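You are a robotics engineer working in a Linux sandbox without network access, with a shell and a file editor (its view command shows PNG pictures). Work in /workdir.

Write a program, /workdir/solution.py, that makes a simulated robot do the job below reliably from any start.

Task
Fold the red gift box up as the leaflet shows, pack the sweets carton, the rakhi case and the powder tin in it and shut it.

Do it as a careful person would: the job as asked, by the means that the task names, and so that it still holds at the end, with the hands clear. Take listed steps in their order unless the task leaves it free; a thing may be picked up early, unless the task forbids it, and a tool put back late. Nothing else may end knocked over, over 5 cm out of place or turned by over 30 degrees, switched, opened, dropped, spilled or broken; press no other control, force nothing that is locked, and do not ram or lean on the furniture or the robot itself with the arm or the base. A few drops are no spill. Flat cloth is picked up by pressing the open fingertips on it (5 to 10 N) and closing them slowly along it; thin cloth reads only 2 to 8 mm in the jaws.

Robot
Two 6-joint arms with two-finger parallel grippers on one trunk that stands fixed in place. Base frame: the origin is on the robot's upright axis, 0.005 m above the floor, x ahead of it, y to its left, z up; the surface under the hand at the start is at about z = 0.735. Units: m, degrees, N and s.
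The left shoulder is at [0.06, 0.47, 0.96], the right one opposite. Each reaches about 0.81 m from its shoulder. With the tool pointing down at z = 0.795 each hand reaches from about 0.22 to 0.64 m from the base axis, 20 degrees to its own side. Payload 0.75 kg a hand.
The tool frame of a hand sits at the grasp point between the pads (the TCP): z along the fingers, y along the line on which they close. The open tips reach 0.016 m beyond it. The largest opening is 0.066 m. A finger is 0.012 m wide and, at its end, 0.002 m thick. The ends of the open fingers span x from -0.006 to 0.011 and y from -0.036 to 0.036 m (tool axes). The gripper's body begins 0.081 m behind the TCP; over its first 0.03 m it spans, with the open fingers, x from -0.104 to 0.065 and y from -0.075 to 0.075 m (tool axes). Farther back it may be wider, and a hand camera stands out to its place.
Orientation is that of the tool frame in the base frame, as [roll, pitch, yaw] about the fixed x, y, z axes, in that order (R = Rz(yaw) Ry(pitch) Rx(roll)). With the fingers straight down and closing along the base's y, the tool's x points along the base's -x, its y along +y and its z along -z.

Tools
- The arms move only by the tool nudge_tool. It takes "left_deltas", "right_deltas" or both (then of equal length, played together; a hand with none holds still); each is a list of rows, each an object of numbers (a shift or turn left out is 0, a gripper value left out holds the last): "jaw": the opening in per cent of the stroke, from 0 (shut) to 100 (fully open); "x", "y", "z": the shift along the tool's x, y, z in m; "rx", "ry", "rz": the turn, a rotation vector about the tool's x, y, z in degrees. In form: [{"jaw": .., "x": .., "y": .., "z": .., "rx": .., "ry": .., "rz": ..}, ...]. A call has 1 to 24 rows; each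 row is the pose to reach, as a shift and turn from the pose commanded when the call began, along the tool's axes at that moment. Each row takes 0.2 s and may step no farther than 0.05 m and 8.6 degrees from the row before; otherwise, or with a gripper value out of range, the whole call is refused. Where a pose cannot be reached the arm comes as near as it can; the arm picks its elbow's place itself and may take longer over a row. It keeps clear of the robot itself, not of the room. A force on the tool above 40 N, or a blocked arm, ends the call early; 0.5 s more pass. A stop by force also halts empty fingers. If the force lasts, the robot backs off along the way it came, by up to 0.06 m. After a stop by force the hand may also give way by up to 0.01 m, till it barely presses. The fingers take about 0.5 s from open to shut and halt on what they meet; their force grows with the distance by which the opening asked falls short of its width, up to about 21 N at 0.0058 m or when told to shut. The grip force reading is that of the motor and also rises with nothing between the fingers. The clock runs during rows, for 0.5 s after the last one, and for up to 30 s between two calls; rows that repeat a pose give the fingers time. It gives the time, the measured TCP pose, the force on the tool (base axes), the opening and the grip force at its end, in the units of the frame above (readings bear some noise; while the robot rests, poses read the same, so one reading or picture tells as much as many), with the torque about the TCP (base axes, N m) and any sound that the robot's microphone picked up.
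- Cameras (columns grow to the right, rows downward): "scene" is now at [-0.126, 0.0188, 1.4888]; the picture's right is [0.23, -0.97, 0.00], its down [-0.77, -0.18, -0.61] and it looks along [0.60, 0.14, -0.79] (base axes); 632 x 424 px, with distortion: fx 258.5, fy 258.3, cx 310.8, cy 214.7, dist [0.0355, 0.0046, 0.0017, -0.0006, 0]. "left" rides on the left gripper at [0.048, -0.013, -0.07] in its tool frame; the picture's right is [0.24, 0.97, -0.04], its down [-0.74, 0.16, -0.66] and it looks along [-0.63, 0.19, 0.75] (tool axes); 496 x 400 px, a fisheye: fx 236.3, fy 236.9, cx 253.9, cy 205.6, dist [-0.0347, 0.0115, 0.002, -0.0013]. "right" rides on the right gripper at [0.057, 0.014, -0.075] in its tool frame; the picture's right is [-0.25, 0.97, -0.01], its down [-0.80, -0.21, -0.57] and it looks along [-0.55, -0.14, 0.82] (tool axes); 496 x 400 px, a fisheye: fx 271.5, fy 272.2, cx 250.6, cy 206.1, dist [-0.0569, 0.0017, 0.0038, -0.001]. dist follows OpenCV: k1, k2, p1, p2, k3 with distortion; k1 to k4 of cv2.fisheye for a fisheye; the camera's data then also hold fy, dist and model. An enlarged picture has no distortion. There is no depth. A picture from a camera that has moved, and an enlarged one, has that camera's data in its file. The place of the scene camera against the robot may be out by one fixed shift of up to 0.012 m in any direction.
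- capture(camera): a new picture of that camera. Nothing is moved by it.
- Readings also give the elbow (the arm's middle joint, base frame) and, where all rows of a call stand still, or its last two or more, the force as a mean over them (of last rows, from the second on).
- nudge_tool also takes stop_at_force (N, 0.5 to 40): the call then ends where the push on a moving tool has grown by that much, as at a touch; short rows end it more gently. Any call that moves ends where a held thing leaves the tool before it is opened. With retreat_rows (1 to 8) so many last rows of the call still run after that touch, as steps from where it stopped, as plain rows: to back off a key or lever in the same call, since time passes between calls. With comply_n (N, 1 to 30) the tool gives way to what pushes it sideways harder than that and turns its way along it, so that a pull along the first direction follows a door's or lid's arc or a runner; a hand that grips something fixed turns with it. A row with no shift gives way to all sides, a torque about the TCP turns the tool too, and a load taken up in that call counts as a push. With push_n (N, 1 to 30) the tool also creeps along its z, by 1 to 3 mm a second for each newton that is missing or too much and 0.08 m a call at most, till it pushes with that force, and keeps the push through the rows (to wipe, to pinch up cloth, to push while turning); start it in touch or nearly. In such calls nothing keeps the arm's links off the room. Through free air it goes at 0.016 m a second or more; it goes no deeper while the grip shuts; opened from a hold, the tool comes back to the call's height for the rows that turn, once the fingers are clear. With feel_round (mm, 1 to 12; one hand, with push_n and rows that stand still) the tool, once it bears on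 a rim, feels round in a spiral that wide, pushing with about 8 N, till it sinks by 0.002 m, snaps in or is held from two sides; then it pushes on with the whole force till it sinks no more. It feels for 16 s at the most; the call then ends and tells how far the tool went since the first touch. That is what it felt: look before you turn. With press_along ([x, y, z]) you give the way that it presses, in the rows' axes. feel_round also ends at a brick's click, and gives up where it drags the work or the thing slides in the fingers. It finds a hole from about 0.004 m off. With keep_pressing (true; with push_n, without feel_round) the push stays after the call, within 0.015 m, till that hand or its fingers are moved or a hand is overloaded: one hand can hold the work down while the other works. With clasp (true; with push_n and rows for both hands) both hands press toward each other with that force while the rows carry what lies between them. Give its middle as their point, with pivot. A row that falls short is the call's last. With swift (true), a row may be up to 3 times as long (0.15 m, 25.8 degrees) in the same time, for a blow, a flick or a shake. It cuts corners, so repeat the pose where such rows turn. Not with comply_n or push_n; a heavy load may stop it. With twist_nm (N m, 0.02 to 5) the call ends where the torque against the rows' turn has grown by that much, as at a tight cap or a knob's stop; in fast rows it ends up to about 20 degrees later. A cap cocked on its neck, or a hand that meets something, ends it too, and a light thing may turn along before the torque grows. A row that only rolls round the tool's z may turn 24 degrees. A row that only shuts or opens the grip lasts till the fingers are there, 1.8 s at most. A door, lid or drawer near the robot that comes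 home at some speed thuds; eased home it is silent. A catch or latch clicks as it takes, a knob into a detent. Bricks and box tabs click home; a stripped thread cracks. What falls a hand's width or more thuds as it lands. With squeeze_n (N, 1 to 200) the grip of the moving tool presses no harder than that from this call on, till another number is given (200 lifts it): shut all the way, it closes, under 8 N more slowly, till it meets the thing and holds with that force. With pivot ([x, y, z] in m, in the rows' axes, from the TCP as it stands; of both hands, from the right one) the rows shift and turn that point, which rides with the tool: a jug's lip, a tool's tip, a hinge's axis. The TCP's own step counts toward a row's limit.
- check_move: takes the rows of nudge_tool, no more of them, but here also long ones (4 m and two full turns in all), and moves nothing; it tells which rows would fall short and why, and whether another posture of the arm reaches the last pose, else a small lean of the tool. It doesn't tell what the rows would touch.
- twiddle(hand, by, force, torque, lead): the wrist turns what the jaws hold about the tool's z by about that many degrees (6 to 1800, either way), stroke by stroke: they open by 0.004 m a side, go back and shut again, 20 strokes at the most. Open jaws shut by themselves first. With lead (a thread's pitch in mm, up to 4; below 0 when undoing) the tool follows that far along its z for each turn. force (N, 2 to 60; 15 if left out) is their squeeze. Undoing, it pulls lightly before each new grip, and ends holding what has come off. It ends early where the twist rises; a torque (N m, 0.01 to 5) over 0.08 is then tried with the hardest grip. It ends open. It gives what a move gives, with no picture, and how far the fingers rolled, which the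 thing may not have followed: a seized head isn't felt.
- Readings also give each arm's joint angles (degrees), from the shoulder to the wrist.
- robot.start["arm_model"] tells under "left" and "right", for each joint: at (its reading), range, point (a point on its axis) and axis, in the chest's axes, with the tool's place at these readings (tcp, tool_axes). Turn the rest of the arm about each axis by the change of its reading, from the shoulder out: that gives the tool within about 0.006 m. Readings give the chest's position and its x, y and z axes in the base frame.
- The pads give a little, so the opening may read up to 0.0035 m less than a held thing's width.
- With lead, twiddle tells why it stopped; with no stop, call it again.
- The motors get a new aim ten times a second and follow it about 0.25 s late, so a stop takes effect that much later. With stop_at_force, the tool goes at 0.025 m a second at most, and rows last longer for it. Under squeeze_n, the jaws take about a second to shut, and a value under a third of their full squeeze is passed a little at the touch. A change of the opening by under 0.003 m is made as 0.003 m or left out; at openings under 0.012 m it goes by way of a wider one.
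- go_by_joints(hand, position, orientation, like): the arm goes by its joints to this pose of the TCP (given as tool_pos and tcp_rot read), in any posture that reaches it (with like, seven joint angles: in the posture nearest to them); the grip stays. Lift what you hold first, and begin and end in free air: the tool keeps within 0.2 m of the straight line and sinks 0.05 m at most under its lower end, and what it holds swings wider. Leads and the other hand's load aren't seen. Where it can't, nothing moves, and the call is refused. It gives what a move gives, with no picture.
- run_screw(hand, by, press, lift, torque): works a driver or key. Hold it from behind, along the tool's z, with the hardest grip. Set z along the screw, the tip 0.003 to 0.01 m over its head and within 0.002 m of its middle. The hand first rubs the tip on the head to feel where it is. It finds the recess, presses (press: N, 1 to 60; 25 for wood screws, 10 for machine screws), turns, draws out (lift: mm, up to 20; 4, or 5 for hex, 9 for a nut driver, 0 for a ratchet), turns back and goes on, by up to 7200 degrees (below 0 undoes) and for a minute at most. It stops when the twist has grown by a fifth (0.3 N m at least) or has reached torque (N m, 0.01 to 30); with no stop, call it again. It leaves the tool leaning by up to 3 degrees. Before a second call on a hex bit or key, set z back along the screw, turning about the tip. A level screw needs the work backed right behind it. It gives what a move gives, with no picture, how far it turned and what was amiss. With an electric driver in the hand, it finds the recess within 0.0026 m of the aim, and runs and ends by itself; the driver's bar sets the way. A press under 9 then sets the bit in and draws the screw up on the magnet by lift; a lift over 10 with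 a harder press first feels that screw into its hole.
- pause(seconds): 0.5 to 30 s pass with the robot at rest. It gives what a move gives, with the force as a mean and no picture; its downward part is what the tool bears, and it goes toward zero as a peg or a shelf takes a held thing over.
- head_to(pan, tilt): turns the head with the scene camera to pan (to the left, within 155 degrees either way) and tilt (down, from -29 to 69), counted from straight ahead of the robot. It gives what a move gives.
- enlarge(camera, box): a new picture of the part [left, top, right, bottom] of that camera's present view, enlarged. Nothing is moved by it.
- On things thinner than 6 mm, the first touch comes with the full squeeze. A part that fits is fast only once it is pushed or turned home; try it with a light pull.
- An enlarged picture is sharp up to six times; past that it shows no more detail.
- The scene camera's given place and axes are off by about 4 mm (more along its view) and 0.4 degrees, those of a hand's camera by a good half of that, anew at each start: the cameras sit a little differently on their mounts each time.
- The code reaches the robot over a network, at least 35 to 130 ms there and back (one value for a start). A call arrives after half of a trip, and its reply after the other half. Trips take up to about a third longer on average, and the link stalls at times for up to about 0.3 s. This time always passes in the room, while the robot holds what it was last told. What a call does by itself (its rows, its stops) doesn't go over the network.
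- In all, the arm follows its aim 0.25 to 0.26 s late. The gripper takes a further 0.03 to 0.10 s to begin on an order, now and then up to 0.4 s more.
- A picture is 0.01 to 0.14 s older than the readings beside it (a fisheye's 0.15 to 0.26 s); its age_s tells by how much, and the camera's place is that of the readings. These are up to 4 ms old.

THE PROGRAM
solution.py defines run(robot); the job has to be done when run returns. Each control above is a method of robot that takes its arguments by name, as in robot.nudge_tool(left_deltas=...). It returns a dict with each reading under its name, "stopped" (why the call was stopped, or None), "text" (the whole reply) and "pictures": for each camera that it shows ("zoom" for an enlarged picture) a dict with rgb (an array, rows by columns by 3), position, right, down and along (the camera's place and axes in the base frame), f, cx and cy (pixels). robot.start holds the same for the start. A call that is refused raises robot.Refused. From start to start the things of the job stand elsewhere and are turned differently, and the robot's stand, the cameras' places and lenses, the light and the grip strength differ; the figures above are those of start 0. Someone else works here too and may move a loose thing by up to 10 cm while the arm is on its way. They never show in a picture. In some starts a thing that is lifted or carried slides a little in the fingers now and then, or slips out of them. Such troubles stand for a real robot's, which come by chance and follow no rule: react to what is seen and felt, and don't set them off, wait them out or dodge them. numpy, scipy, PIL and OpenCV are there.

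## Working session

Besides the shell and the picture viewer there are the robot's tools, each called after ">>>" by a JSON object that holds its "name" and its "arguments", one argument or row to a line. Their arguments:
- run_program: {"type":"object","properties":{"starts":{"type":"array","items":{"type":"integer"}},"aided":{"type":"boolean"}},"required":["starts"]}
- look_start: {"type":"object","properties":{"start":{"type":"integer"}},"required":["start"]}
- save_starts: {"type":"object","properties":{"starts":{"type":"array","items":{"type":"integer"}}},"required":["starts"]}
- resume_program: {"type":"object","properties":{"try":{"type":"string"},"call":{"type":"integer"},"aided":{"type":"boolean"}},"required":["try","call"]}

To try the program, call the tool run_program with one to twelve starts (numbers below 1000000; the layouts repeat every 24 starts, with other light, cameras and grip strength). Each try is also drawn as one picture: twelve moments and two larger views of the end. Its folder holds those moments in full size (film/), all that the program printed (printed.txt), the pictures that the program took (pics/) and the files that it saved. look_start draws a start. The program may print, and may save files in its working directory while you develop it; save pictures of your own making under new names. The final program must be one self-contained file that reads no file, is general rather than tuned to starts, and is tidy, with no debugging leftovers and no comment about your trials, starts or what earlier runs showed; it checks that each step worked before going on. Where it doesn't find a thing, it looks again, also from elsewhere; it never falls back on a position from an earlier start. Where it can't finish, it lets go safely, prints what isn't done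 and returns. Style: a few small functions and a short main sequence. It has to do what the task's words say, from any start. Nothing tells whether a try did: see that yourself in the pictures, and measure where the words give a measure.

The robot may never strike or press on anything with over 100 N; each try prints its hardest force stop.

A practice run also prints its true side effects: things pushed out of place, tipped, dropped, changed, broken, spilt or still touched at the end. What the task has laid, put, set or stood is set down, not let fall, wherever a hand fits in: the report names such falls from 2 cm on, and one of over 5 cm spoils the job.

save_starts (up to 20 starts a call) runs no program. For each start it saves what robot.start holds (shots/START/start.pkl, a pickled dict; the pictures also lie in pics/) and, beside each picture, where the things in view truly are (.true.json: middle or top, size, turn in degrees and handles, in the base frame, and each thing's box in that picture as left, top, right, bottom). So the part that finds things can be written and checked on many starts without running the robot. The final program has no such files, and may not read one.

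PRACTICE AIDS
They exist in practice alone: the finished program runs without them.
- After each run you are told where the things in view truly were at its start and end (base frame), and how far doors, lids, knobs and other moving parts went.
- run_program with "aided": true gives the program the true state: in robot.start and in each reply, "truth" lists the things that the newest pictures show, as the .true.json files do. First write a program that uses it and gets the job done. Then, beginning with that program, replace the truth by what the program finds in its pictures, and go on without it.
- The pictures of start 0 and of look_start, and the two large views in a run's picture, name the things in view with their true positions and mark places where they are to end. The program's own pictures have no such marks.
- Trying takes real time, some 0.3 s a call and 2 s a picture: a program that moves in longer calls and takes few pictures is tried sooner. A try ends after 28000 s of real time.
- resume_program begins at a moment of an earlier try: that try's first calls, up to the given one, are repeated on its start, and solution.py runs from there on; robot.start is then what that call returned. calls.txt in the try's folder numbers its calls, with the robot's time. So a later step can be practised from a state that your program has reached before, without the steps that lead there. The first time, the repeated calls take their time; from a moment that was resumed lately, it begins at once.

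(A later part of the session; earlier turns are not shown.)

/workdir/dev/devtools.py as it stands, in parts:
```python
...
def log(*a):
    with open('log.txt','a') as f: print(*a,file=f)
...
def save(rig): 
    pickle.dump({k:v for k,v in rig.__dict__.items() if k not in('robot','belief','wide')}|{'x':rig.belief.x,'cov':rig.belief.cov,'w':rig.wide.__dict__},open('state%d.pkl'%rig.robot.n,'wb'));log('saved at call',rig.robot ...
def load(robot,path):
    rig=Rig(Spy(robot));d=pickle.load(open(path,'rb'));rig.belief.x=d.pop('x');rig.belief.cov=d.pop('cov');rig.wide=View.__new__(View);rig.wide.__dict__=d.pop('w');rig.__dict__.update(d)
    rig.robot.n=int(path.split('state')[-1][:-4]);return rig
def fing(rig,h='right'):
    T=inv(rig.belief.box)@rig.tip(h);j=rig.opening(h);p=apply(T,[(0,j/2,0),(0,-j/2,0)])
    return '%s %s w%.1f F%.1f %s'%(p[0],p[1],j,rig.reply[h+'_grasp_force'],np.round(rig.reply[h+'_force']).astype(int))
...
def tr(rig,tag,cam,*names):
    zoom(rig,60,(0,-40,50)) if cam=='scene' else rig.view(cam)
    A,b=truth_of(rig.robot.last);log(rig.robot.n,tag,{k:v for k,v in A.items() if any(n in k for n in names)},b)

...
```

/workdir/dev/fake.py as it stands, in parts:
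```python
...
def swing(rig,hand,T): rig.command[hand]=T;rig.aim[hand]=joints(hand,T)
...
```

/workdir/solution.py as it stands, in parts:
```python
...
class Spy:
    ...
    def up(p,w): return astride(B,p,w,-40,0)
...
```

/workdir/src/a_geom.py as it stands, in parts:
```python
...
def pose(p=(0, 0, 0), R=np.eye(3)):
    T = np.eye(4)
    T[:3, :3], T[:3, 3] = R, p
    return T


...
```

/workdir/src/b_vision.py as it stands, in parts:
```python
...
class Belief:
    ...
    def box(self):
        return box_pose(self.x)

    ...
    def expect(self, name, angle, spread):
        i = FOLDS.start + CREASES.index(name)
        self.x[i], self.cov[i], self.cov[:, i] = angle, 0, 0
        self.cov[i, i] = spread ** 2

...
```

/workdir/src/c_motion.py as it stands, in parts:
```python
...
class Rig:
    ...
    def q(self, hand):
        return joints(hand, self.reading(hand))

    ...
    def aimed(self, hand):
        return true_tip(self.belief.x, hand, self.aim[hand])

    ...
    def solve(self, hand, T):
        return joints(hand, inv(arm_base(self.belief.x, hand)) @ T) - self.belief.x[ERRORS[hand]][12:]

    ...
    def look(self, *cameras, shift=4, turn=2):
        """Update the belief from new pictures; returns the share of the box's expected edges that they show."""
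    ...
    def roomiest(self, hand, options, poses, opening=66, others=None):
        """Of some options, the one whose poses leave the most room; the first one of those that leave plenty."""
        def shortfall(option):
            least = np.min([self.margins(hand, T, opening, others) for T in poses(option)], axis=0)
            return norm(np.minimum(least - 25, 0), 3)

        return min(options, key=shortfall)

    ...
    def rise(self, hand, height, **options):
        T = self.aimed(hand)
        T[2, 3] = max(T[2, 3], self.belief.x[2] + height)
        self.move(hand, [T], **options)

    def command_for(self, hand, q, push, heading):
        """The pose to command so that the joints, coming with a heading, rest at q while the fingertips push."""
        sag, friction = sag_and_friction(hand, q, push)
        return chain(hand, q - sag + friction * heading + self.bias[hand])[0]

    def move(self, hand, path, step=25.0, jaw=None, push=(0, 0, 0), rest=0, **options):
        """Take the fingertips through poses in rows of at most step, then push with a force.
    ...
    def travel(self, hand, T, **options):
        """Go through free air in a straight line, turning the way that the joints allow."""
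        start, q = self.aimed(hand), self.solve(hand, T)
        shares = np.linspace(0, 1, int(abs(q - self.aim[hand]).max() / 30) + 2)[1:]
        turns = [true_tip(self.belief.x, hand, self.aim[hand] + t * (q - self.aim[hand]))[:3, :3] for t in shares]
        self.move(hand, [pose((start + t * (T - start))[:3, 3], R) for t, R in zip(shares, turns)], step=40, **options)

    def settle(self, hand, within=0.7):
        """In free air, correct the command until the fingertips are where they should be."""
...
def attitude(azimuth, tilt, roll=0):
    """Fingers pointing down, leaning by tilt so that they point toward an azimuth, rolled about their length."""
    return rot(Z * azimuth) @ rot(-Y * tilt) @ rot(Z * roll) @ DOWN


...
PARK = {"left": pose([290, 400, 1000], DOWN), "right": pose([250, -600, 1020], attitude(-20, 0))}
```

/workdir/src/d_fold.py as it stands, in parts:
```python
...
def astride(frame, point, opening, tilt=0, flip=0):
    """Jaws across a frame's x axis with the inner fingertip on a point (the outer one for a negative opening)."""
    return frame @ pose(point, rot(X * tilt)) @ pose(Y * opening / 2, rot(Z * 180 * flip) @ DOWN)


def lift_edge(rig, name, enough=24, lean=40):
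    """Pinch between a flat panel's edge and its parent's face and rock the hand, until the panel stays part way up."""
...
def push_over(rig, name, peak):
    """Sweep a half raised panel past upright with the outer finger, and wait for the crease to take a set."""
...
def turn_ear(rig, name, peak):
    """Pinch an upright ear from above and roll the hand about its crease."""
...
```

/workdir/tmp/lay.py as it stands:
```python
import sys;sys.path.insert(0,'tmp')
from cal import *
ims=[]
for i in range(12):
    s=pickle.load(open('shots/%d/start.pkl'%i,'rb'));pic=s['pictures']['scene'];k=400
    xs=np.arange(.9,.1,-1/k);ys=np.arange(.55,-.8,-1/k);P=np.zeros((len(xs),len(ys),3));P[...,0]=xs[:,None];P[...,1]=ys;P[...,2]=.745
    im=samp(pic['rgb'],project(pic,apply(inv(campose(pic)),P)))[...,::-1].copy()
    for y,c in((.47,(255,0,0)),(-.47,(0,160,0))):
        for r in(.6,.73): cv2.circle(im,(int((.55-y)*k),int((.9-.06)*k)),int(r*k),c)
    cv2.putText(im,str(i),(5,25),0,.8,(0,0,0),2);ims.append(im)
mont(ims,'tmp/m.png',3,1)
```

```bash
cd /workdir && ./lg
```

```text
309 (48, 44) {nfe 90.6, rim 8.0, front 90.5, inner 96.7, ns 83.7, fs 83.3} ([0.388, -0.207, 0.736], 1.0, 0)
[-45.2 75.5 24.5] [-45.4 44.8 51.2] w40.6 F0.2 [ 2 -2 4]
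311 (51, 37) {nfe 89.7, rim 9.8, front 89.8, inner 105.9, ns 83.8, fs 83.6} ([0.388, -0.207, 0.736], 1.0, 0)
[-45.6 78.1 18.5] [-45.4 46.6 46.2] w42.0 F2.9 [ 5 -9 6]
313 (54, 32) {nfe 89.6, rim 12.7, front 89.8, inner 109.0, ns 84.2, fs 84.1} ([0.388, -0.207, 0.736], 1.0, 0)
[-46. 79.6 15.5] [-45.6 48. 43.6] w42.3 F3.7 [ 9 -12 5]
316 released {inner 69.8, rim 1.5, ns 85.7, front 51.0, nfe 84.5, fs 81.7} ([0.387, -0.228, 0.736], 4.0, 0)
saved at call 316
321 (52, 50) {inner 73.0, rim 1.8, front 46.3, fs 81.7, nfe 83.6, ns 85.7} ([0.387, -0.232, 0.736], 3.0, 0)
[55.7 84.4 52.2] [55.6 52.6 52. ] w31.8 F1.2 [1 1 5]
323 (50, 38) {inner 98.3, rim 4.3, front 37.2, fs 80.5, nfe 83.1, ns 85.7} ([0.387, -0.235, 0.739], 3.0, 2)
[55.9 85.3 41.8] [56. 53.1 41.5] w32.2 F1.4 [1 2 6]
325 (47, 26) {ffe 72.5, inner 96.8, rim 4.5, front 38.2, fs 78.0, nfe 82.7, ns 85.6} ([0.391, -0.247, 0.762], 5.0, 21)
[56.2 81. 28.7] [56.4 48.8 28.4] w32.2 F1.5 [2 2 5]
327 (46, 18) {ffe 72.9, inner 97.8, rim 4.8, front 41.6, fs 76.6, nfe 82.5, ns 85.6} ([0.391, -0.243, 0.774], 5.0, 31)
[56.2 81.4 22. ] [56.4 48.9 21.6] w32.5 F1.4 [1 2 6]
329 shut {ffe 74.7, inner 89.3, rim 4.2, front 53.6, fs 70.9, nfe 83.8, ns 84.2} ([0.392, -0.238, 0.793], 6.0, 50)
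[55.9 75.3 18.7] [56. 51.9 18.6] w23.4 F20.6 [1 2 5]
saved at call 329
335 3 {ffe 77.3, nfe 84.8, inner 84.3, rim 4.1, front 60.2, ns 83.6, fs 69.7} ([0.393, -0.235, 0.798], 6.0, 57)
[-59.7 48.2 53.7] [-59.7 48.2 53.7] w0.0 F14.5 [ 0 -1 5]
337 8 {ffe 77.4, nfe 84.8, inner 84.1, rim 4.1, front 60.6, ns 83.6, fs 69.7} ([0.392, -0.234, 0.8], 6.0, 59)
[-59.6 49.9 52.2] [-59.6 49.9 52.2] w0.0 F14.8 [ 4 -5 8]
339 14 {ffe 77.5, nfe 84.9, inner 85.2, rim 2.9, front 60.8, ns 83.6, fs 69.7} ([0.391, -0.232, 0.802], 5.0, 61)
[-59.2 51.1 50.2] [-59.2 51.1 50.2] w0.0 F14.5 [ 6 -8 11]
341 20 {ffe 77.9, nfe 85.0, inner 88.1, rim -0.9, front 61.7, ns 83.5, fs 69.5} ([0.391, -0.232, 0.802], 5.0, 62)
[-59.3 51.9 49.6] [-59.3 51.9 49.6] w0.0 F14.4 [ 1 0 20]
343 26 {ffe 77.9, nfe 85.0, inner 88.0, rim -0.8, front 61.9, ns 83.5, fs 69.5} ([0.391, -0.232, 0.802], 5.0, 62)
[-59.2 51.7 49.6] [-59.2 51.7 49.6] w0.0 F14.2 [ 1 0 28]
saved at call 343
344 pressed {ffe 77.9, nfe 85.0, inner 88.0, rim -0.8, front 61.9, ns 83.5, fs 69.5} ([0.391, -0.232, 0.802], 5.0, 62)
346 left off {ffe 78.5, inner 84.5, rim 1.1, front 63.4, ns 83.4, fs 69.1, nfe 85.2} ([0.388, -0.228, 0.802], 4.0, 63)
348 open {ffe 74.2, inner 75.1, rim 1.6, front 54.5, ns 83.4, fs 69.4, nfe 83.4} ([0.388, -0.239, 0.797], 4.0, 54)
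saved at call 348
```

```bash
cd /workdir
cat > dev/e3.py <<'EOF'
def run(robot):
    rig=load(robot,'/workdir/runs/040_start0/state345.pkl');h='left';B=rig.belief.box;N=('front','rim','inner','side')
    def jaw(w,**k): rig.reply=rig.robot.nudge_tool(right_deltas=[{'jaw':w/.66}]*3,**k);tr(rig,('jaw',w,k),'right',*N);log(fing(rig,'right'))
    log(fing(rig,'right'));jaw(0);jaw(0,squeeze_n=8)
    y=85
    def press(z): return astride(B,(-55,y-14,z),0,-48,1)
    rig.travel(h,press(110),jaw=0);rig.move(h,[press(60)]);rig.settle(h,1.5)
    for f in(3,8,14,20,26):
        rig.move(h,[press(51)],step=4,push=-f*Z,rest=5);tr(rig,f,'right',*N);log(fing(rig,h))
    save(rig);jaw(10);jaw(0,squeeze_n=8);tr(rig,'pressed','scene',*N)
    rig.rise(h,100);tr(rig,'left off','right',*N)
    jaw(25);tr(rig,'open','scene',*N);save(rig)
EOF
./mk dev/e3.py
```

```text
(no output)
```

>>> {"name": "resume_program", "arguments": {
  "try": "040_start0",
  "call": 345,
  "aided": true
}}

```text
start 0: the program ran to its end; ended at 566 s after 29 calls; force stops 0; side effects: gift inner is still touched; picture: runs/042_start0/film.png
truly, at the start (base frame, m): red gift box middle [0.392, -0.141, 0.736], turned -170.0 degrees; sweets carton middle [0.325, 0.17, 0.755], turned 86.0 degrees; red gift box inside top [0.392, -0.143, 0.737], turned -170.0 degrees; rakhi case middle [0.399, 0.114, 0.754], turned 105.0 degrees; powder tin middle [0.504, 0.105, 0.755], turned 9.0 degrees; small project board middle [0.41, 0.135, 0.741], turned 84.0 degrees; red gift box back wall middle [0.41, -0.241, 0.736], turned to 0.0 degrees (shut 90.0, open 0.0); red gift box inner wall middle [0.364, 0.013, 0.736], turned to -0.0 degrees (shut 90.0, open 0.0); red gift box lid middle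 [0.427, -0.336, 0.736], turned to -0.0 degrees (shut 90.0, open 0.0); red gift box wall top middle [0.369, -0.014, 0.736], turned to -0.1 degrees (shut 90.0, open 0.0); red gift box left back ear middle [0.524, -0.219, 0.736], turned to 0.0 degrees (shut 90.0, open 0.0); red gift box right back ear middle [0.295, -0.26, 0.736], turned to 0.0 degrees (shut 90.0, open 0.0); red gift box front wall middle [0.374, -0.042, 0.736], turned to 0.0 degrees (shut 90.0, open 0.0); red gift box left side middle [0.507, -0.121, 0.736], turned to 0.1 degrees (shut 90.0, open 0.0); red gift box left lid wing middle [0.533, -0.321, 0.736], turned to 0.0 degrees (shut 90.0, open 0.0); red gift box right side middle [0.277, -0.162, 0.736], turned to -0.0 degrees (shut 90.0, open 0.0)
truly, at the end (base frame, m): red gift box middle [0.395, -0.183, 0.736], turned -179.0 degrees; sweets carton middle [0.323, 0.169, 0.754], turned 84.0 degrees; red gift box inside top [0.395, -0.184, 0.737], turned -179.0 degrees; rakhi case middle [0.395, 0.112, 0.753], turned 103.0 degrees; powder tin middle [0.5, 0.103, 0.753], turned 8.0 degrees; red gift box inner wall middle [0.394, -0.125, 0.769], turned to 91.6 degrees (shut 90.0, open 0.0); red gift box wall top middle [0.394, -0.109, 0.789], turned to 56.7 degrees (shut 90.0, open 0.0); red gift box front wall middle [0.394, -0.108, 0.762], turned to 88.0 degrees (shut 90.0, open 0.0); red gift box left side middle [0.487, -0.181, 0.762], turned to 88.4 degrees (shut 90.0, open 0.0); red gift box right front ear middle [0.331, -0.112, 0.762], turned to 89.5 degrees (shut 90.0, open 0.0); red gift box right side middle [0.304, -0.185, 0.762], turned to 88.4 degrees (shut 90.0, open 0.0); red gift box left back ear middle [0.489, -0.281, 0.762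], turned to -1.1 degrees (shut 90.0, open 0.0); red gift box back wall middle [0.397, -0.284, 0.736], turned to -0.0 degrees (shut 90.0, open 0.0); red gift box right back ear middle [0.305, -0.285, 0.762], turned to -0.5 degrees (shut 90.0, open 0.0); gift box leaflet middle [0.689, -0.181, 0.868], turned -75.0 degrees; small project board middle [0.407, 0.131, 0.74], turned 82.0 degrees
truly, parts that move: red gift box back wall turns from 90 (shut) to 0 (open) degrees: 0 at the start, -1.3 to 1.2 on the way, -0 at the end; red gift box inner wall turns from 90 (shut) to 0 (open) degrees: -0 at the start, -0 to 126.1 on the way, 91.6 at the end; red gift box lid turns from 90 (shut) to 0 (open) degrees: -0 at the start, -0.2 to 0.4 on the way, 0.1 at the end; red gift box wall top turns from 90 (shut) to 0 (open) degrees: -0.1 at the start, -0.1 to 83.1 on the way, 56.7 at the end; red gift box left back ear turns from 90 (shut) to 0 (open) degrees: 0 at the start, -1.2 to 0 on the way, -1.1 at the end; red gift box right back ear turns from 90 (shut) to 0 (open) degrees: 0 at the start, -0.5 to 0 on the way, -0.5 at the end; red gift box front wall turns from 90 (shut) to 0 (open) degrees: 0 at the start, 0 to 90.5 on the way, 88 at the end; red gift box left side turns from 90 (shut) to 0 (open) degrees: 0.1 at the start, 0.1 to 88.9 on the way, 88.4 at the end
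```

```bash
cd /workdir && ./lg
```

```text
[67.1 89.9 28.3] [67.1 81.1 27.9] w8.8 F3.1 [4 4 1]
347 (jaw, 0, {}) {rim 48.8, inner 125.4, front 90.4, fs 88.1, ns 88.1} ([0.398, -0.19, 0.736], 1.0, 0)
[67.1 89.4 28.5] [67.1 81. 28.1] w8.4 F2.4 [3 4 0]
349 (jaw, 0, {squeeze_n 8}) {rim 54.0, inner 125.5, front 90.5, fs 88.2, ns 88.2} ([0.398, -0.192, 0.736], 1.0, 0)
[66.6 87.6 28.5] [66.6 82. 28.2] w5.6 F9.5 [-4 -4 0]
356 3 {rim 55.0, inner 124.5, front 90.5, fs 88.3, ns 88.3} ([0.398, -0.192, 0.736], 1.0, 0)
[-54.6 70.3 52.1] [-54.6 70.3 52.1] w0.0 F11.8 [ 4 -6 5]
358 8 {rim 55.2, inner 124.4, front 90.5, fs 88.3, ns 88.3} ([0.398, -0.192, 0.736], 1.0, 0)
[-54.8 70.7 51.9] [-54.8 70.7 51.9] w0.0 F12.3 [ 4 -6 7]
360 14 {rim 55.9, inner 123.7, front 90.4, fs 88.3, ns 88.3} ([0.397, -0.192, 0.737], 1.0, 1)
[-55.1 71.8 52.1] [-55.1 71.8 52.1] w0.0 F12.1 [ 2 -2 12]
362 20 {rim 58.2, inner 121.5, front 90.3, fs 88.3, ns 88.3} ([0.397, -0.192, 0.737], 1.0, 1)
[-55.1 71.8 51.8] [-55.1 71.8 51.8] w0.0 F11.8 [ 2 -2 21]
364 26 {rim 62.9, inner 117.0, front 90.1, fs 88.4, ns 88.4} ([0.397, -0.191, 0.737], 1.0, 1)
[-55.2 71.8 51.2] [-55.2 71.8 51.2] w0.0 F11.8 [ 0 2 28]
saved at call 364
366 (jaw, 10, {}) {rim 83.1, inner 87.1, front 89.1, fs 88.9, ns 88.9} ([0.398, -0.19, 0.736], 1.0, 0)
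[66.7 91.5 28.3] [66.7 80. 27.7] w11.5 F3.5 [-6 -5 -1]
368 (jaw, 0, {squeeze_n 8}) {rim 83.1, inner 87.0, front 89.1, fs 88.9, ns 88.9} ([0.398, -0.19, 0.736], 1.0, 0)
[66.6 91.3 28.3] [66.6 80.2 27.8] w11.2 F8.1 [-6 -5 0]
369 pressed {nfe 89.6, rim 83.1, inner 87.0, front 89.1, fs 88.9, ns 88.9} ([0.398, -0.19, 0.736], 1.0, 0)
371 left off {rim 72.4, inner 107.8, front 90.1, fs 88.7, nfe 89.9, ns 88.7} ([0.395, -0.189, 0.736], 0.0, 0)
373 (jaw, 25, {}) {inner 91.6, rim 56.7, front 88.0, fs 88.4, nfe 89.5, ns 88.4} ([0.395, -0.183, 0.736], 1.0, 0)
[64.2 99.4 28.8] [64.2 74.2 27.8] w25.2 F0.1 [-7 -5 1]
374 open {inner 91.6, rim 56.7, front 88.0, fs 88.4, nfe 89.5, ns 88.4} ([0.395, -0.183, 0.736], 1.0, 0)
saved at call 374
```

```bash
cd /workdir
cat > dev/e3.py <<'EOF'
def run(robot):
    rig=load(robot,'/workdir/runs/042_start0/state364.pkl');h='left';B=rig.belief.box;N=('front','rim','inner','side')
    def jaw(w,**k): rig.reply=rig.robot.nudge_tool(right_deltas=[{'jaw':w/.66}]*3,**k);tr(rig,('jaw',w,k),'right',*N);log(fing(rig,'right'))
    y=85
    def press(z): return astride(B,(-55,y-14,z),0,-48,1)
    jaw(9);jaw(0,squeeze_n=25)
    for f in(18,12,6,26):
        rig.move(h,[press(51)],step=4,push=-f*Z,rest=5);tr(rig,f,'right',*N);log(fing(rig,h))
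    save(rig);jaw(8);jaw(0,squeeze_n=25);tr(rig,'pressed','scene',*N)
    rig.rise(h,100);tr(rig,'left off','right',*N)
    jaw(25);tr(rig,'open','scene',*N);save(rig)
EOF
./mk dev/e3.py
```

```text
(no output)
```

>>> {"name": "resume_program", "arguments": {
  "try": "042_start0",
  "call": 364,
  "aided": true
}}

```text
start 0: the program ran to its end; ended at 577 s after 22 calls; force stops 0; side effects: none; picture: runs/043_start0/film.png
truly, at the start (base frame, m): red gift box middle [0.392, -0.141, 0.736], turned -170.0 degrees; sweets carton middle [0.325, 0.17, 0.755], turned 86.0 degrees; red gift box inside top [0.392, -0.143, 0.737], turned -170.0 degrees; rakhi case middle [0.399, 0.114, 0.754], turned 105.0 degrees; powder tin middle [0.504, 0.105, 0.755], turned 9.0 degrees; small project board middle [0.41, 0.135, 0.741], turned 84.0 degrees; red gift box back wall middle [0.41, -0.241, 0.736], turned to 0.0 degrees (shut 90.0, open 0.0); red gift box inner wall middle [0.364, 0.013, 0.736], turned to -0.0 degrees (shut 90.0, open 0.0); red gift box lid middle [0.427, -0.336, 0.736], turned to -0.0 degrees (shut 90.0, open 0.0); red gift box wall top middle [0.369, -0.014, 0.736], turned to -0.1 degrees (shut 90.0, open 0.0); red gift box left back ear middle [0.524, -0.219, 0.736], turned to 0.0 degrees (shut 90.0, open 0.0); red gift box right back ear middle [0.295, -0.26, 0.736], turned to 0.0 degrees (shut 90.0, open 0.0); red gift box front wall middle [0.374, -0.042, 0.736], turned to 0.0 degrees (shut 90.0, open 0.0); red gift box left side middle [0.507, -0.121, 0.736], turned to 0.1 degrees (shut 90.0, open 0.0); red gift box left lid wing middle [0.533, -0.321, 0.736], turned to 0.0 degrees (shut 90.0, open 0.0); red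 gift box right side middle [0.277, -0.162, 0.736], turned to -0.0 degrees (shut 90.0, open 0.0)
truly, at the end (base frame, m): red gift box middle [0.394, -0.188, 0.736], turned 180.0 degrees; sweets carton middle [0.323, 0.169, 0.754], turned 84.0 degrees; red gift box inside top [0.394, -0.189, 0.737], turned 180.0 degrees; rakhi case middle [0.395, 0.112, 0.753], turned 103.0 degrees; powder tin middle [0.5, 0.103, 0.753], turned 8.0 degrees; red gift box wall top middle [0.395, -0.115, 0.788], turned to 90.2 degrees (shut 90.0, open 0.0); red gift box front wall middle [0.395, -0.113, 0.762], turned to 89.5 degrees (shut 90.0, open 0.0); red gift box left side middle [0.486, -0.188, 0.762], turned to 89.4 degrees (shut 90.0, open 0.0); red gift box right front ear middle [0.333, -0.115, 0.762], turned to 89.6 degrees (shut 90.0, open 0.0); red gift box right side middle [0.303, -0.188, 0.762], turned to 89.4 degrees (shut 90.0, open 0.0); red gift box left back ear middle [0.486, -0.288, 0.762], turned to -1.1 degrees (shut 90.0, open 0.0); red gift box right back ear middle [0.303, -0.288, 0.762], turned to -0.5 degrees (shut 90.0, open 0.0); red gift box back wall middle [0.394, -0.289, 0.736], turned to -0.0 degrees (shut 90.0, open 0.0); gift box leaflet middle [0.689, -0.181, 0.868], turned -75.0 degrees; small project board middle [0.407, 0.131, 0.74], turned 82.0 degrees; red gift box lid middle [0.394, -0.386, 0.736], turned to 0.0 degrees (shut 90.0, open 0.0)
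truly, parts that move: red gift box back wall turns from 90 (shut) to 0 (open) degrees: 0 at the start, -1.3 to 0 on the way, -0 at the end; red gift box inner wall turns from 90 (shut) to 0 (open) degrees: -0 at the start, -0 to 125.5 on the way, 88.7 at the end; red gift box lid turns from 90 (shut) to 0 (open) degrees: -0 at the start, -0.2 to 0.1 on the way, 0 at the end; red gift box wall top turns from 90 (shut) to 0 (open) degrees: -0.1 at the start, -0.1 to 92.8 on the way, 90.2 at the end; red gift box left back ear turns from 90 (shut) to 0 (open) degrees: 0 at the start, -1.1 to 0 on the way, -1.1 at the end; red gift box right back ear turns from 90 (shut) to 0 (open) degrees: 0 at the start, -0.5 to 0 on the way, -0.5 at the end; red gift box front wall turns from 90 (shut) to 0 (open) degrees: 0 at the start, 0 to 90.5 on the way, 89.5 at the end; red gift box left side turns from 90 (shut) to 0 (open) degrees: 0.1 at the start, 0.1 to 89.4 on the way, 89.4 at the end
```

```bash
cd /workdir && ./lg
```

```text
366 (jaw, 9, {}) {rim 83.1, inner 87.1, front 89.2, fs 88.9, ns 88.9} ([0.398, -0.19, 0.736], 1.0, 0)
[66.7 91.3 28.4] [66.7 80.1 27.9] w11.2 F7.7 [-4 -3 0]
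368 (jaw, 0, {squeeze_n 25}) {rim 82.4, inner 88.1, front 89.2, fs 88.9, ns 88.9} ([0.398, -0.19, 0.736], 1.0, 0)
[66.7 91. 28.4] [66.8 80.5 27.9] w10.5 F21.1 [-3 -3 0]
370 18 {rim 79.6, inner 91.8, front 89.6, fs 88.8, ns 88.8} ([0.398, -0.19, 0.736], 1.0, 0)
[-55.1 71.8 50.2] [-55.1 71.8 50.2] w0.0 F12.2 [0 1 8]
372 12 {rim 72.2, inner 108.0, front 90.0, fs 88.7, ns 88.7} ([0.397, -0.191, 0.736], 1.0, 0)
[-55.4 71.2 51.1] [-55.4 71.2 51.1] w0.0 F12.3 [-2 4 7]
374 6 {rim 71.7, inner 108.6, front 90.4, fs 88.7, ns 88.7} ([0.397, -0.191, 0.736], 1.0, 0)
[-55.5 71.1 51.2] [-55.5 71.1 51.2] w0.0 F11.5 [-2 2 1]
376 26 {rim 74.3, inner 106.0, front 90.3, fs 88.8, ns 88.8} ([0.397, -0.191, 0.736], 1.0, 0)
[-55.9 71.1 50.4] [-55.9 71.1 50.4] w0.0 F11.9 [-3 6 30]
saved at call 376
 !! 377 heard click, click
378 (jaw, 8, {}) {rim 92.7, inner 87.8, front 89.5, ns 89.4, fs 89.4} ([0.397, -0.191, 0.736], 0.0, 0)
[65.4 89.8 28.7] [65.4 82.5 28.4] w7.3 F0.1 [-6 -5 -1]
380 (jaw, 0, {squeeze_n 25}) {rim 92.8, inner 87.7, front 89.5, ns 89.4, fs 89.4} ([0.397, -0.191, 0.736], 0.0, 0)
[65.5 89.2 28.7] [65.5 83.3 28.4] w5.9 F20.8 [1 2 1]
381 pressed {nfe 89.6, rim 92.8, inner 87.7, front 89.5, ns 89.4, fs 89.4} ([0.397, -0.191, 0.736], 0.0, 0)
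383 left off {rim 91.8, front 90.3, fs 89.4, nfe 89.9, ns 89.4} ([0.394, -0.188, 0.736], 0.0, 0)
385 (jaw, 25, {}) {rim 90.2, front 89.5, fs 89.4, nfe 89.6, ns 89.4} ([0.394, -0.188, 0.736], 0.0, 0)
[65.6 98.8 28.7] [65.5 74. 27.6] w24.8 F0.0 [-5 -4 0]
386 open {rim 90.2, front 89.5, fs 89.4, nfe 89.6, ns 89.4} ([0.394, -0.188, 0.736], 0.0, 0)
saved at call 386
```

```bash
cd /workdir
python3 - <<'EOF'
import json,glob,numpy as np
for s in range(12):
    d=json.load(open(glob.glob(f'shots/{s}/pics/*scene*.true.json')[0]))['things']
    for f in glob.glob(f'shots/{s}/pics/*.true.json'): d+=json.load(open(f))['things']
    T={t['name']:t for t in d}
    b=T['red gift box'];o=f"{s}: box {b['centre'][:2]} {((b['yaw']+360)%360)-180:.0f}"
    if 'small project board' in T:
        t=T['small project board'];a=np.radians(t['yaw']);R=np.array([[np.cos(a),-np.sin(a)],[np.sin(a),np.cos(a)]])
        c=np.array(t['centre'][:2])+(np.array([[1,1],[1,-1],[-1,-1],[-1,1]])*t['size'][:2]/2)@R.T
        o+=' board '+str((1000*c[np.argsort(c[:,1])[:2]]).round().astype(int).tolist())
    for n in('sweets carton','rakhi case','powder tin','gift box leaflet'):
        if n in T: o+=f" {n[:3]} {[round(1000*v) for v in T[n]['centre'][:2]]}"+(f" {T[n]['yaw']:.0f}" if n[0] in 'sg' else '')
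    print(o)
EOF
python3 tmp/lay.py
```

```text
0: box [0.392, -0.141] 10 board [[534, 40], [269, 68]] swe [325, 170] 86 rak [399, 114] pow [504, 105]
1: box [0.356, -0.074] -30 board [[310, 144], [451, 159]] swe [368, 365] -173 rak [362, 275] pow [373, 184]
2: box [0.39, -0.144] -21 board [[429, 41], [571, 105]] swe [426, 279] 176 rak [433, 182] pow [460, 99]
3: box [0.373, -0.228] 13 board [[354, 36], [631, 65]] swe [387, 113] -72 rak [481, 135] pow [561, 141]
4: box [0.362, -0.17] 4 board [[525, 34], [234, 112]] swe [493, 121] -141 rak [394, 128] pow [327, 168]
5: box [0.456, -0.101] 20 board [[545, 180], [269, 223]] swe [316, 284] 86 rak [424, 262] pow [492, 232]
6: box [0.384, -0.212] -42 board [[606, 2], [356, 124]] swe [593, 73] 70 rak [523, 110] pow [441, 155]
7: box [0.375, -0.298] 15 swe [410, 31] -66 rak [503, -5] pow [579, -24]
8: box [0.395, -0.198] -15 board [[500, -83], [366, -21]] swe [522, 153] 173 rak [484, 73] pow [455, 12]
9: box [0.404, -0.358] -13 board [[493, -148], [353, -83]] swe [528, 78] 127 rak [475, 9] pow [440, -53]
10: box [0.421, -0.148] -11 board [[431, 107], [279, 126]] swe [375, 169] 19 rak [344, 253] pow [402, 340]
11: box [0.451, -0.262] -7 board [[406, -53], [661, 2]] swe [429, 33] 103 rak [510, 68] pow [581, 34]
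```

View /workdir/tmp/m.png

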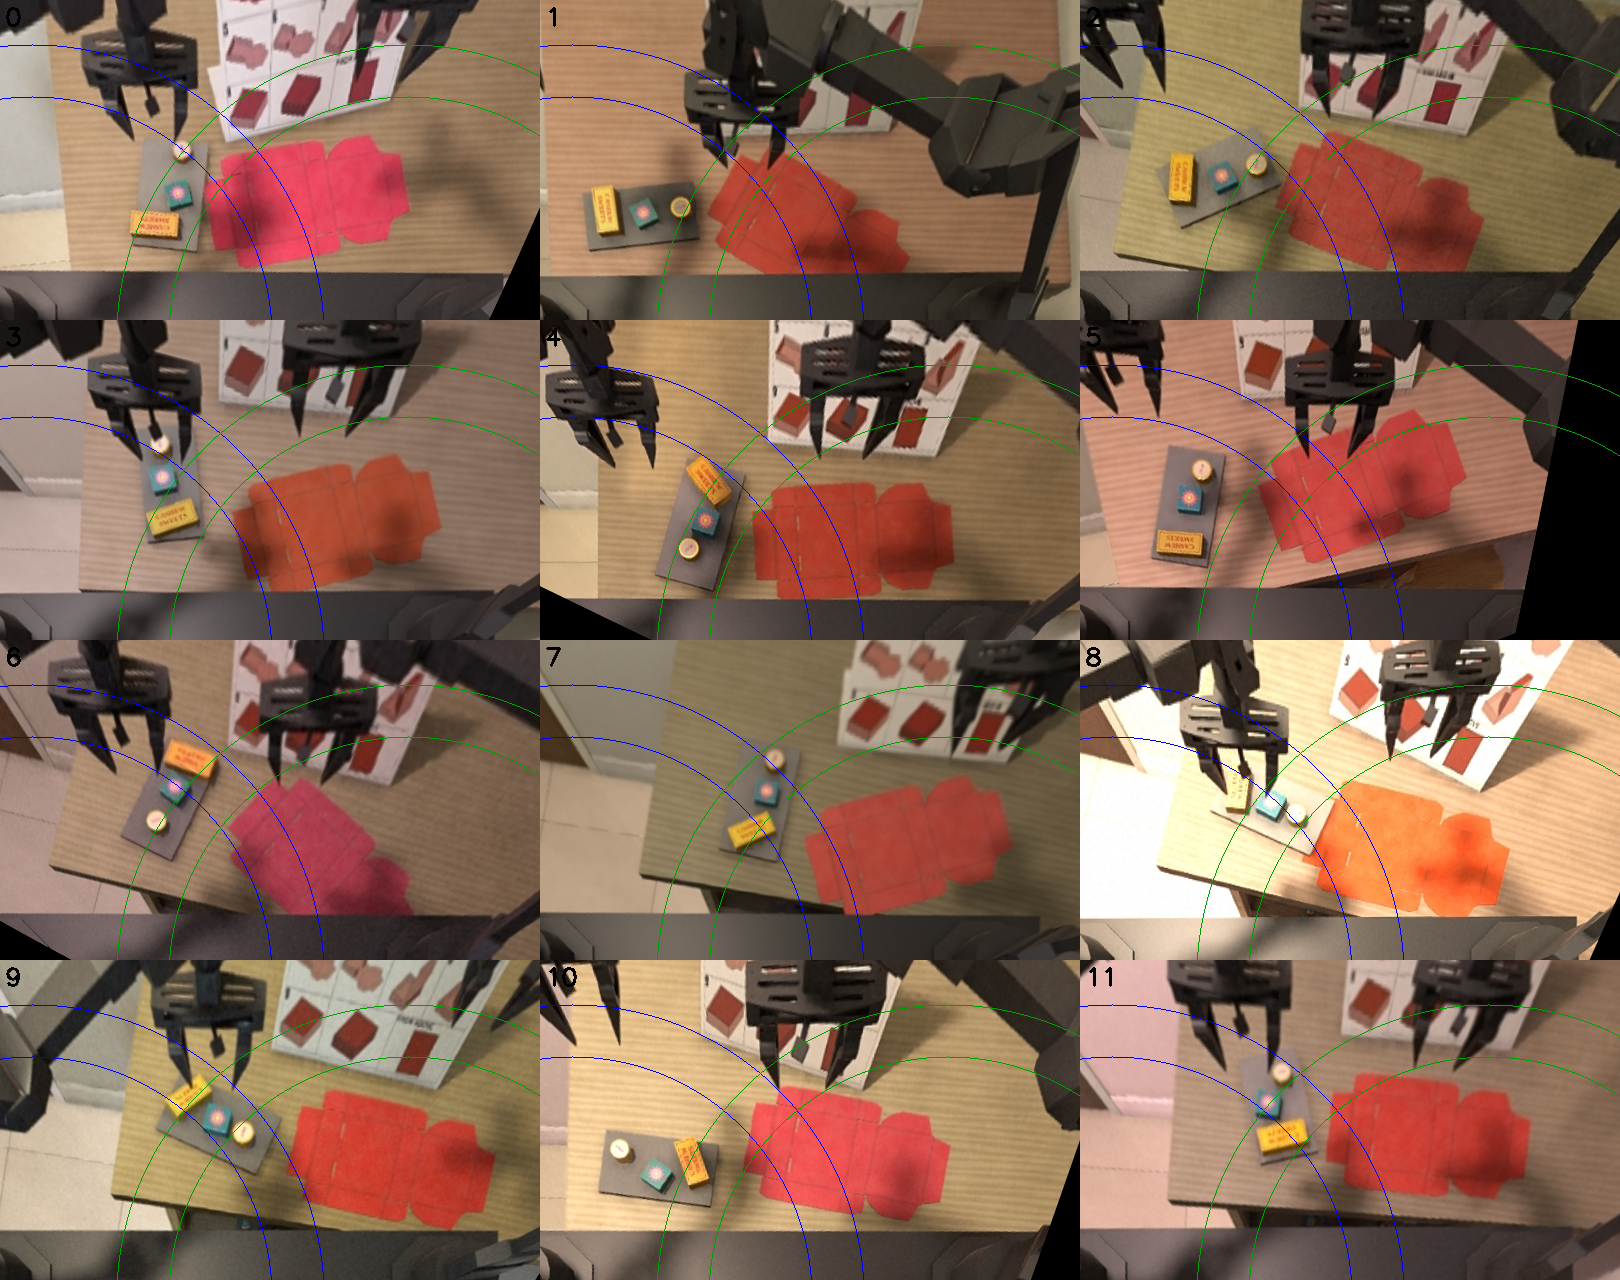

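```bash
cd /workdir
cat > dev/e3.py <<'EOF'
def hold(*a): pass
def run(robot):
    rig=load(robot,'/workdir/runs/043_start0/state386.pkl');h='right';bel=rig.belief
    rig.aim[h]=rig.q(h);rig.heading[h]=np.zeros(6);rig.command[h]=rig.command_for(h,rig.aim[h],np.zeros(3),rig.heading[h])
    rig.rise(h,140);rig.swing(h,rig.command[h])
    for n in('front','rim','inner','far side','near side','far front ear','near front ear'): bel.expect(n,89.5,.01)
    bel.x[:2]=390,-191;rig.travel(h,bel.box@pose((0,-60,110),attitude(0,0,0)),rest=1,jaw=66,squeeze_n=200);rig.look('scene',h)
    h='left';B=bel.box
    def press(z): return astride(B,(-30,60,z),0,-45,0)
    rig.travel(h,press(110),jaw=0);rig.move(h,[press(60)]);rig.settle(h,1.5);rig.move(h,[press(48)],step=4,push=-18*Z);log(fing(rig,h))
    for n in('far back ear','near back ear'): turn_ear(rig,n,146)
    save(rig)
    for n,p in(('far wing',156),('near wing',156),('flap',168)):
        lift_edge(rig,n);save(rig);push_over(rig,n,p);save(rig)
    rig.rise('right',120);rig.look('scene','right');save(rig)
EOF
./mk dev/e3.py; python3 dev/fake.py | grep .
```

```text
  tight right 4 arm line ['run803', 'rise475'] [ 65.5  86.4 140. ] [41.9 35.6 69.8  0.2 69.4 39.3]
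far back ear (20, 180) [72, 72, 72, 72, 72, 71, 71, 71, 72, 72, 72, 72, 72, 72, 72]
near back ear (0, 180) [34, 35, 37, 38, 40, 42, 44, 45, 47, 48, 49, 49, 49, 49, 49]
  tight right -7 arm line ['run809', 'turn_ear716'] [-65.4 -34.4  31.8] [ 42.6  23.  117.3   0.2  38.6 -15.8]
  tight right -7 arm line ['run809', 'turn_ear718'] [-45.3 -74.2  31.8] [ 35.3  21.8 119.5   0.3  37.5  35.2]
  tight right -20 wrist line ['run812', 'lift_edge624'] [  98.7 -213.7   17. ] [  12.9   27.8  131.  -154.6   18.4   73.8]
  tight right -2 wrist line ['run812', 'lift_edge627'] [ 102.5 -213.7   45.1] [  12.8   22.6  130.8 -146.5   13.5   65.2]
  tight right -19 wrist line ['run812', 'lift_edge612'] [ 113.3 -213.7   46.5] [  8.8  33.   94.3   0.7  51.4 -84. ]
  tight right 5 wrist line ['run812', 'lift_edge619'] [-109.2 -213.8    5.5] [ 17.1  13.  147.2  -1.6  16.7 -73.5]
  tight right 2 wrist line ['run812', 'lift_edge621'] [-109.2 -213.8    0.5] [ 17.1  14.2 147.2  -1.7  15.5 -73.4]
  tight right 3 wrist line ['run812', 'lift_edge622'] [-106.2 -213.8    0.6] [ 16.9  14.5 146.6  -1.6  15.8 -73.7]
time 199.8000000000003
```

```bash
cd /workdir
cat > dev/e3.py <<'EOF'
def hold(*a): pass
def run(robot):
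    rig=load(robot,'/workdir/runs/043_start0/state386.pkl');h='right';bel=rig.belief
    rig.aim[h]=rig.q(h);rig.heading[h]=np.zeros(6);rig.command[h]=rig.command_for(h,rig.aim[h],np.zeros(3),rig.heading[h])
    rig.move('left',[pose(60*Y)@rig.aimed('left')]);rig.rise(h,140);rig.swing(h,rig.command[h])
    for n in('front','rim','inner','far side','near side','far front ear','near front ear'): bel.expect(n,89.5,.01)
    bel.x[:2]=390,-191;rig.travel(h,bel.box@pose((0,-60,110),attitude(0,0,0)),rest=1,jaw=66,squeeze_n=200);rig.look('scene',h)
    h='left';B=bel.box
    def side(z,roll=None): return B@pose((-91,15,z),attitude(-90,40,roll or way))
    way=rig.roomiest(h,(180,360),lambda r:[side(38,r)],0);log(way,rig.solve(h,side(38)))
    rig.travel(h,side(110),jaw=30);rig.move(h,[side(38)]);rig.settle(h,1.5);rig.move(h,[side(38)],jaw=0,squeeze_n=25,rest=2);rig.move(h,[side(38)],push=-12*Z);log(fing(rig,h))
    for n in('far back ear','near back ear'): turn_ear(rig,n,146)
    save(rig)
    lift_edge(rig,'flap');save(rig)
EOF
./mk dev/e3.py; python3 dev/fake.py | grep .
```

```text
  tight left -13 roll line ['<module>25', 'run803'] [-54.2 131.  100. ] [ -55.5   37.3   90.1  -69.6   25.  -177.8]
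180 [ -64.8   58.8   56.4  -30.9   30.  -133.1]
  tight left -6 roll line ['run809', 'travel512'] [-91.  15. 110.] [ -64.8   51.8   55.5  -25.5   36.9 -139.6]
far back ear (20, 180) [72, 72, 72, 72, 72, 71, 71, 71, 72, 72, 72, 72, 72, 72, 72]
near back ear (0, 180) [34, 35, 37, 38, 40, 42, 44, 45, 47, 48, 49, 49, 49, 49, 49]
  tight right -23 arm line ['run810', 'turn_ear716'] [-65.4 -34.4  31.8] [ 42.6  23.  117.3   0.2  38.6 -15.8]
  tight right -22 arm line ['run810', 'turn_ear718'] [-45.3 -74.2  31.8] [ 35.3  21.8 119.5   0.3  37.5  35.2]
time 92.40000000000006
```

```bash
cd /workdir && cat > dev/e3.py <<'EOF'
def hold(*a): pass
def run(robot):
    rig=load(robot,'/workdir/runs/043_start0/state386.pkl');h='right';bel=rig.belief
    rig.aim[h]=rig.q(h);rig.heading[h]=np.zeros(6);rig.command[h]=rig.command_for(h,rig.aim[h],np.zeros(3),rig.heading[h])
    rig.travel('left',PARK['left']);rig.rise(h,140);rig.swing(h,rig.command[h])
    for n in('front','rim','inner','far side','near side','far front ear','near front ear'): bel.expect(n,89.5,.01)
    bel.x[:2]=390,-191;rig.travel(h,bel.box@pose((0,-100,110),attitude(0,0,0)),rest=1,jaw=66,squeeze_n=200);rig.look('scene',h)
    h='left';B=bel.box
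    def press(z): return astride(B,(0,62,z),0,-45,0)
    rig.travel(h,press(110),jaw=0);rig.move(h,[press(60)]);rig.settle(h,1.5);rig.move(h,[press(48)],step=4,push=-15*Z);log(fing(rig,h))
    for n in('far back ear','near back ear'): turn_ear(rig,n,146)
    save(rig)
    lift_edge(rig,'flap');save(rig)
EOF
./mk dev/e3.py; python3 dev/fake.py | grep .
```

```text
far back ear (20, 180) [72, 72, 72, 72, 72, 71, 71, 71, 72, 72, 72, 72, 72, 72, 72]
near back ear (0, 180) [34, 35, 37, 38, 40, 42, 44, 45, 47, 48, 49, 49, 49, 49, 49]
  tight right -4 arm line ['run809', 'turn_ear716'] [-65.4 -34.4  31.8] [ 42.6  23.  117.3   0.2  38.6 -15.8]
  tight right -4 arm line ['run809', 'turn_ear718'] [-45.3 -74.2  31.8] [ 35.3  21.8 119.5   0.3  37.5  35.2]
time 90.60000000000005
```

>>> {"name": "resume_program", "arguments": {
  "try": "043_start0",
  "call": 386,
  "aided": true
}}

```text
start 0: the program crashed; ended at 797 s after 137 calls; force stops 0; side effects: gift roll is still touched; picture: runs/044_start0/film.png
truly, at the start (base frame, m): red gift box middle [0.392, -0.141, 0.736], turned -170.0 degrees; sweets carton middle [0.325, 0.17, 0.755], turned 86.0 degrees; red gift box inside top [0.392, -0.143, 0.737], turned -170.0 degrees; rakhi case middle [0.399, 0.114, 0.754], turned 105.0 degrees; powder tin middle [0.504, 0.105, 0.755], turned 9.0 degrees; small project board middle [0.41, 0.135, 0.741], turned 84.0 degrees; red gift box back wall middle [0.41, -0.241, 0.736], turned to 0.0 degrees (shut 90.0, open 0.0); red gift box inner wall middle [0.364, 0.013, 0.736], turned to -0.0 degrees (shut 90.0, open 0.0); red gift box lid middle [0.427, -0.336, 0.736], turned to -0.0 degrees (shut 90.0, open 0.0); red gift box wall top middle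 [0.369, -0.014, 0.736], turned to -0.1 degrees (shut 90.0, open 0.0); red gift box left back ear middle [0.524, -0.219, 0.736], turned to 0.0 degrees (shut 90.0, open 0.0); red gift box right back ear middle [0.295, -0.26, 0.736], turned to 0.0 degrees (shut 90.0, open 0.0); red gift box front wall middle [0.374, -0.042, 0.736], turned to 0.0 degrees (shut 90.0, open 0.0); red gift box left side middle [0.507, -0.121, 0.736], turned to 0.1 degrees (shut 90.0, open 0.0); red gift box left lid wing middle [0.533, -0.321, 0.736], turned to 0.0 degrees (shut 90.0, open 0.0); red gift box right side middle [0.277, -0.162, 0.736], turned to -0.0 degrees (shut 90.0, open 0.0)
truly, at the end (base frame, m): red gift box middle [0.395, -0.186, 0.736], turned -179.0 degrees; sweets carton middle [0.323, 0.169, 0.754], turned 84.0 degrees; red gift box inside top [0.395, -0.188, 0.737], turned -179.0 degrees; rakhi case middle [0.395, 0.112, 0.753], turned 103.0 degrees; powder tin middle [0.5, 0.103, 0.753], turned 8.0 degrees; red gift box wall top middle [0.393, -0.114, 0.788], turned to 93.1 degrees (shut 90.0, open 0.0); red gift box front wall middle [0.393, -0.112, 0.762], turned to 89.7 degrees (shut 90.0, open 0.0); red gift box inner wall middle [0.393, -0.116, 0.762], turned to 87.3 degrees (shut 90.0, open 0.0); red gift box lid flap middle [0.4, -0.477, 0.736], turned to 0.3 degrees (shut 90.0, open 0.0); red gift box right front ear middle [0.332, -0.115, 0.762], turned to 89.6 degrees (shut 90.0, open 0.0); red gift box lid middle [0.399, -0.384, 0.736], turned to 0.1 degrees (shut 90.0, open 0.0); red gift box left side middle [0.486, -0.185, 0.762], turned to 89.5 degrees (shut 90.0, open 0.0); red gift box right side middle [0.304, -0.188, 0.762], turned to 90.0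 degrees (shut 90.0, open 0.0); red gift box left lid wing middle [0.506, -0.385, 0.736], turned to 0.1 degrees (shut 90.0, open 0.0); red gift box right lid wing middle [0.291, -0.39, 0.736], turned to 0.2 degrees (shut 90.0, open 0.0); red gift box left back ear middle [0.46, -0.26, 0.762], turned to 85.2 degrees (shut 90.0, open 0.0)
truly, parts that move: red gift box back wall turns from 90 (shut) to 0 (open) degrees: 0 at the start, -1.2 to 0 on the way, -0.3 at the end; red gift box inner wall turns from 90 (shut) to 0 (open) degrees: -0 at the start, -0 to 117 on the way, 87.3 at the end; red gift box lid turns from 90 (shut) to 0 (open) degrees: -0 at the start, -0.3 to 0.8 on the way, 0.1 at the end; red gift box wall top turns from 90 (shut) to 0 (open) degrees: -0.1 at the start, -0.1 to 93.1 on the way, 93.1 at the end; red gift box left back ear turns from 90 (shut) to 0 (open) degrees: 0 at the start, -1.1 to 144.6 on the way, 85.2 at the end; red gift box right back ear turns from 90 (shut) to 0 (open) degrees: 0 at the start, -0.5 to 145.4 on the way, 85.9 at the end; red gift box front wall turns from 90 (shut) to 0 (open) degrees: 0 at the start, 0 to 90.4 on the way, 89.7 at the end; red gift box left side turns from 90 (shut) to 0 (open) degrees: 0.1 at the start, 0.1 to 89.5 on the way, 89.5 at the end
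Traceback (most recent call last):
  File "solution.py", line 811, in run
    lift_edge(rig,'flap');save(rig)
    ~~~~~~~~~^^^^^^^^^^^^
  File "solution.py", line 630, in lift_edge
    raise Failed(f"the {name} doesn't come up")
<run_path>.Failed: the flap doesn't come up
```

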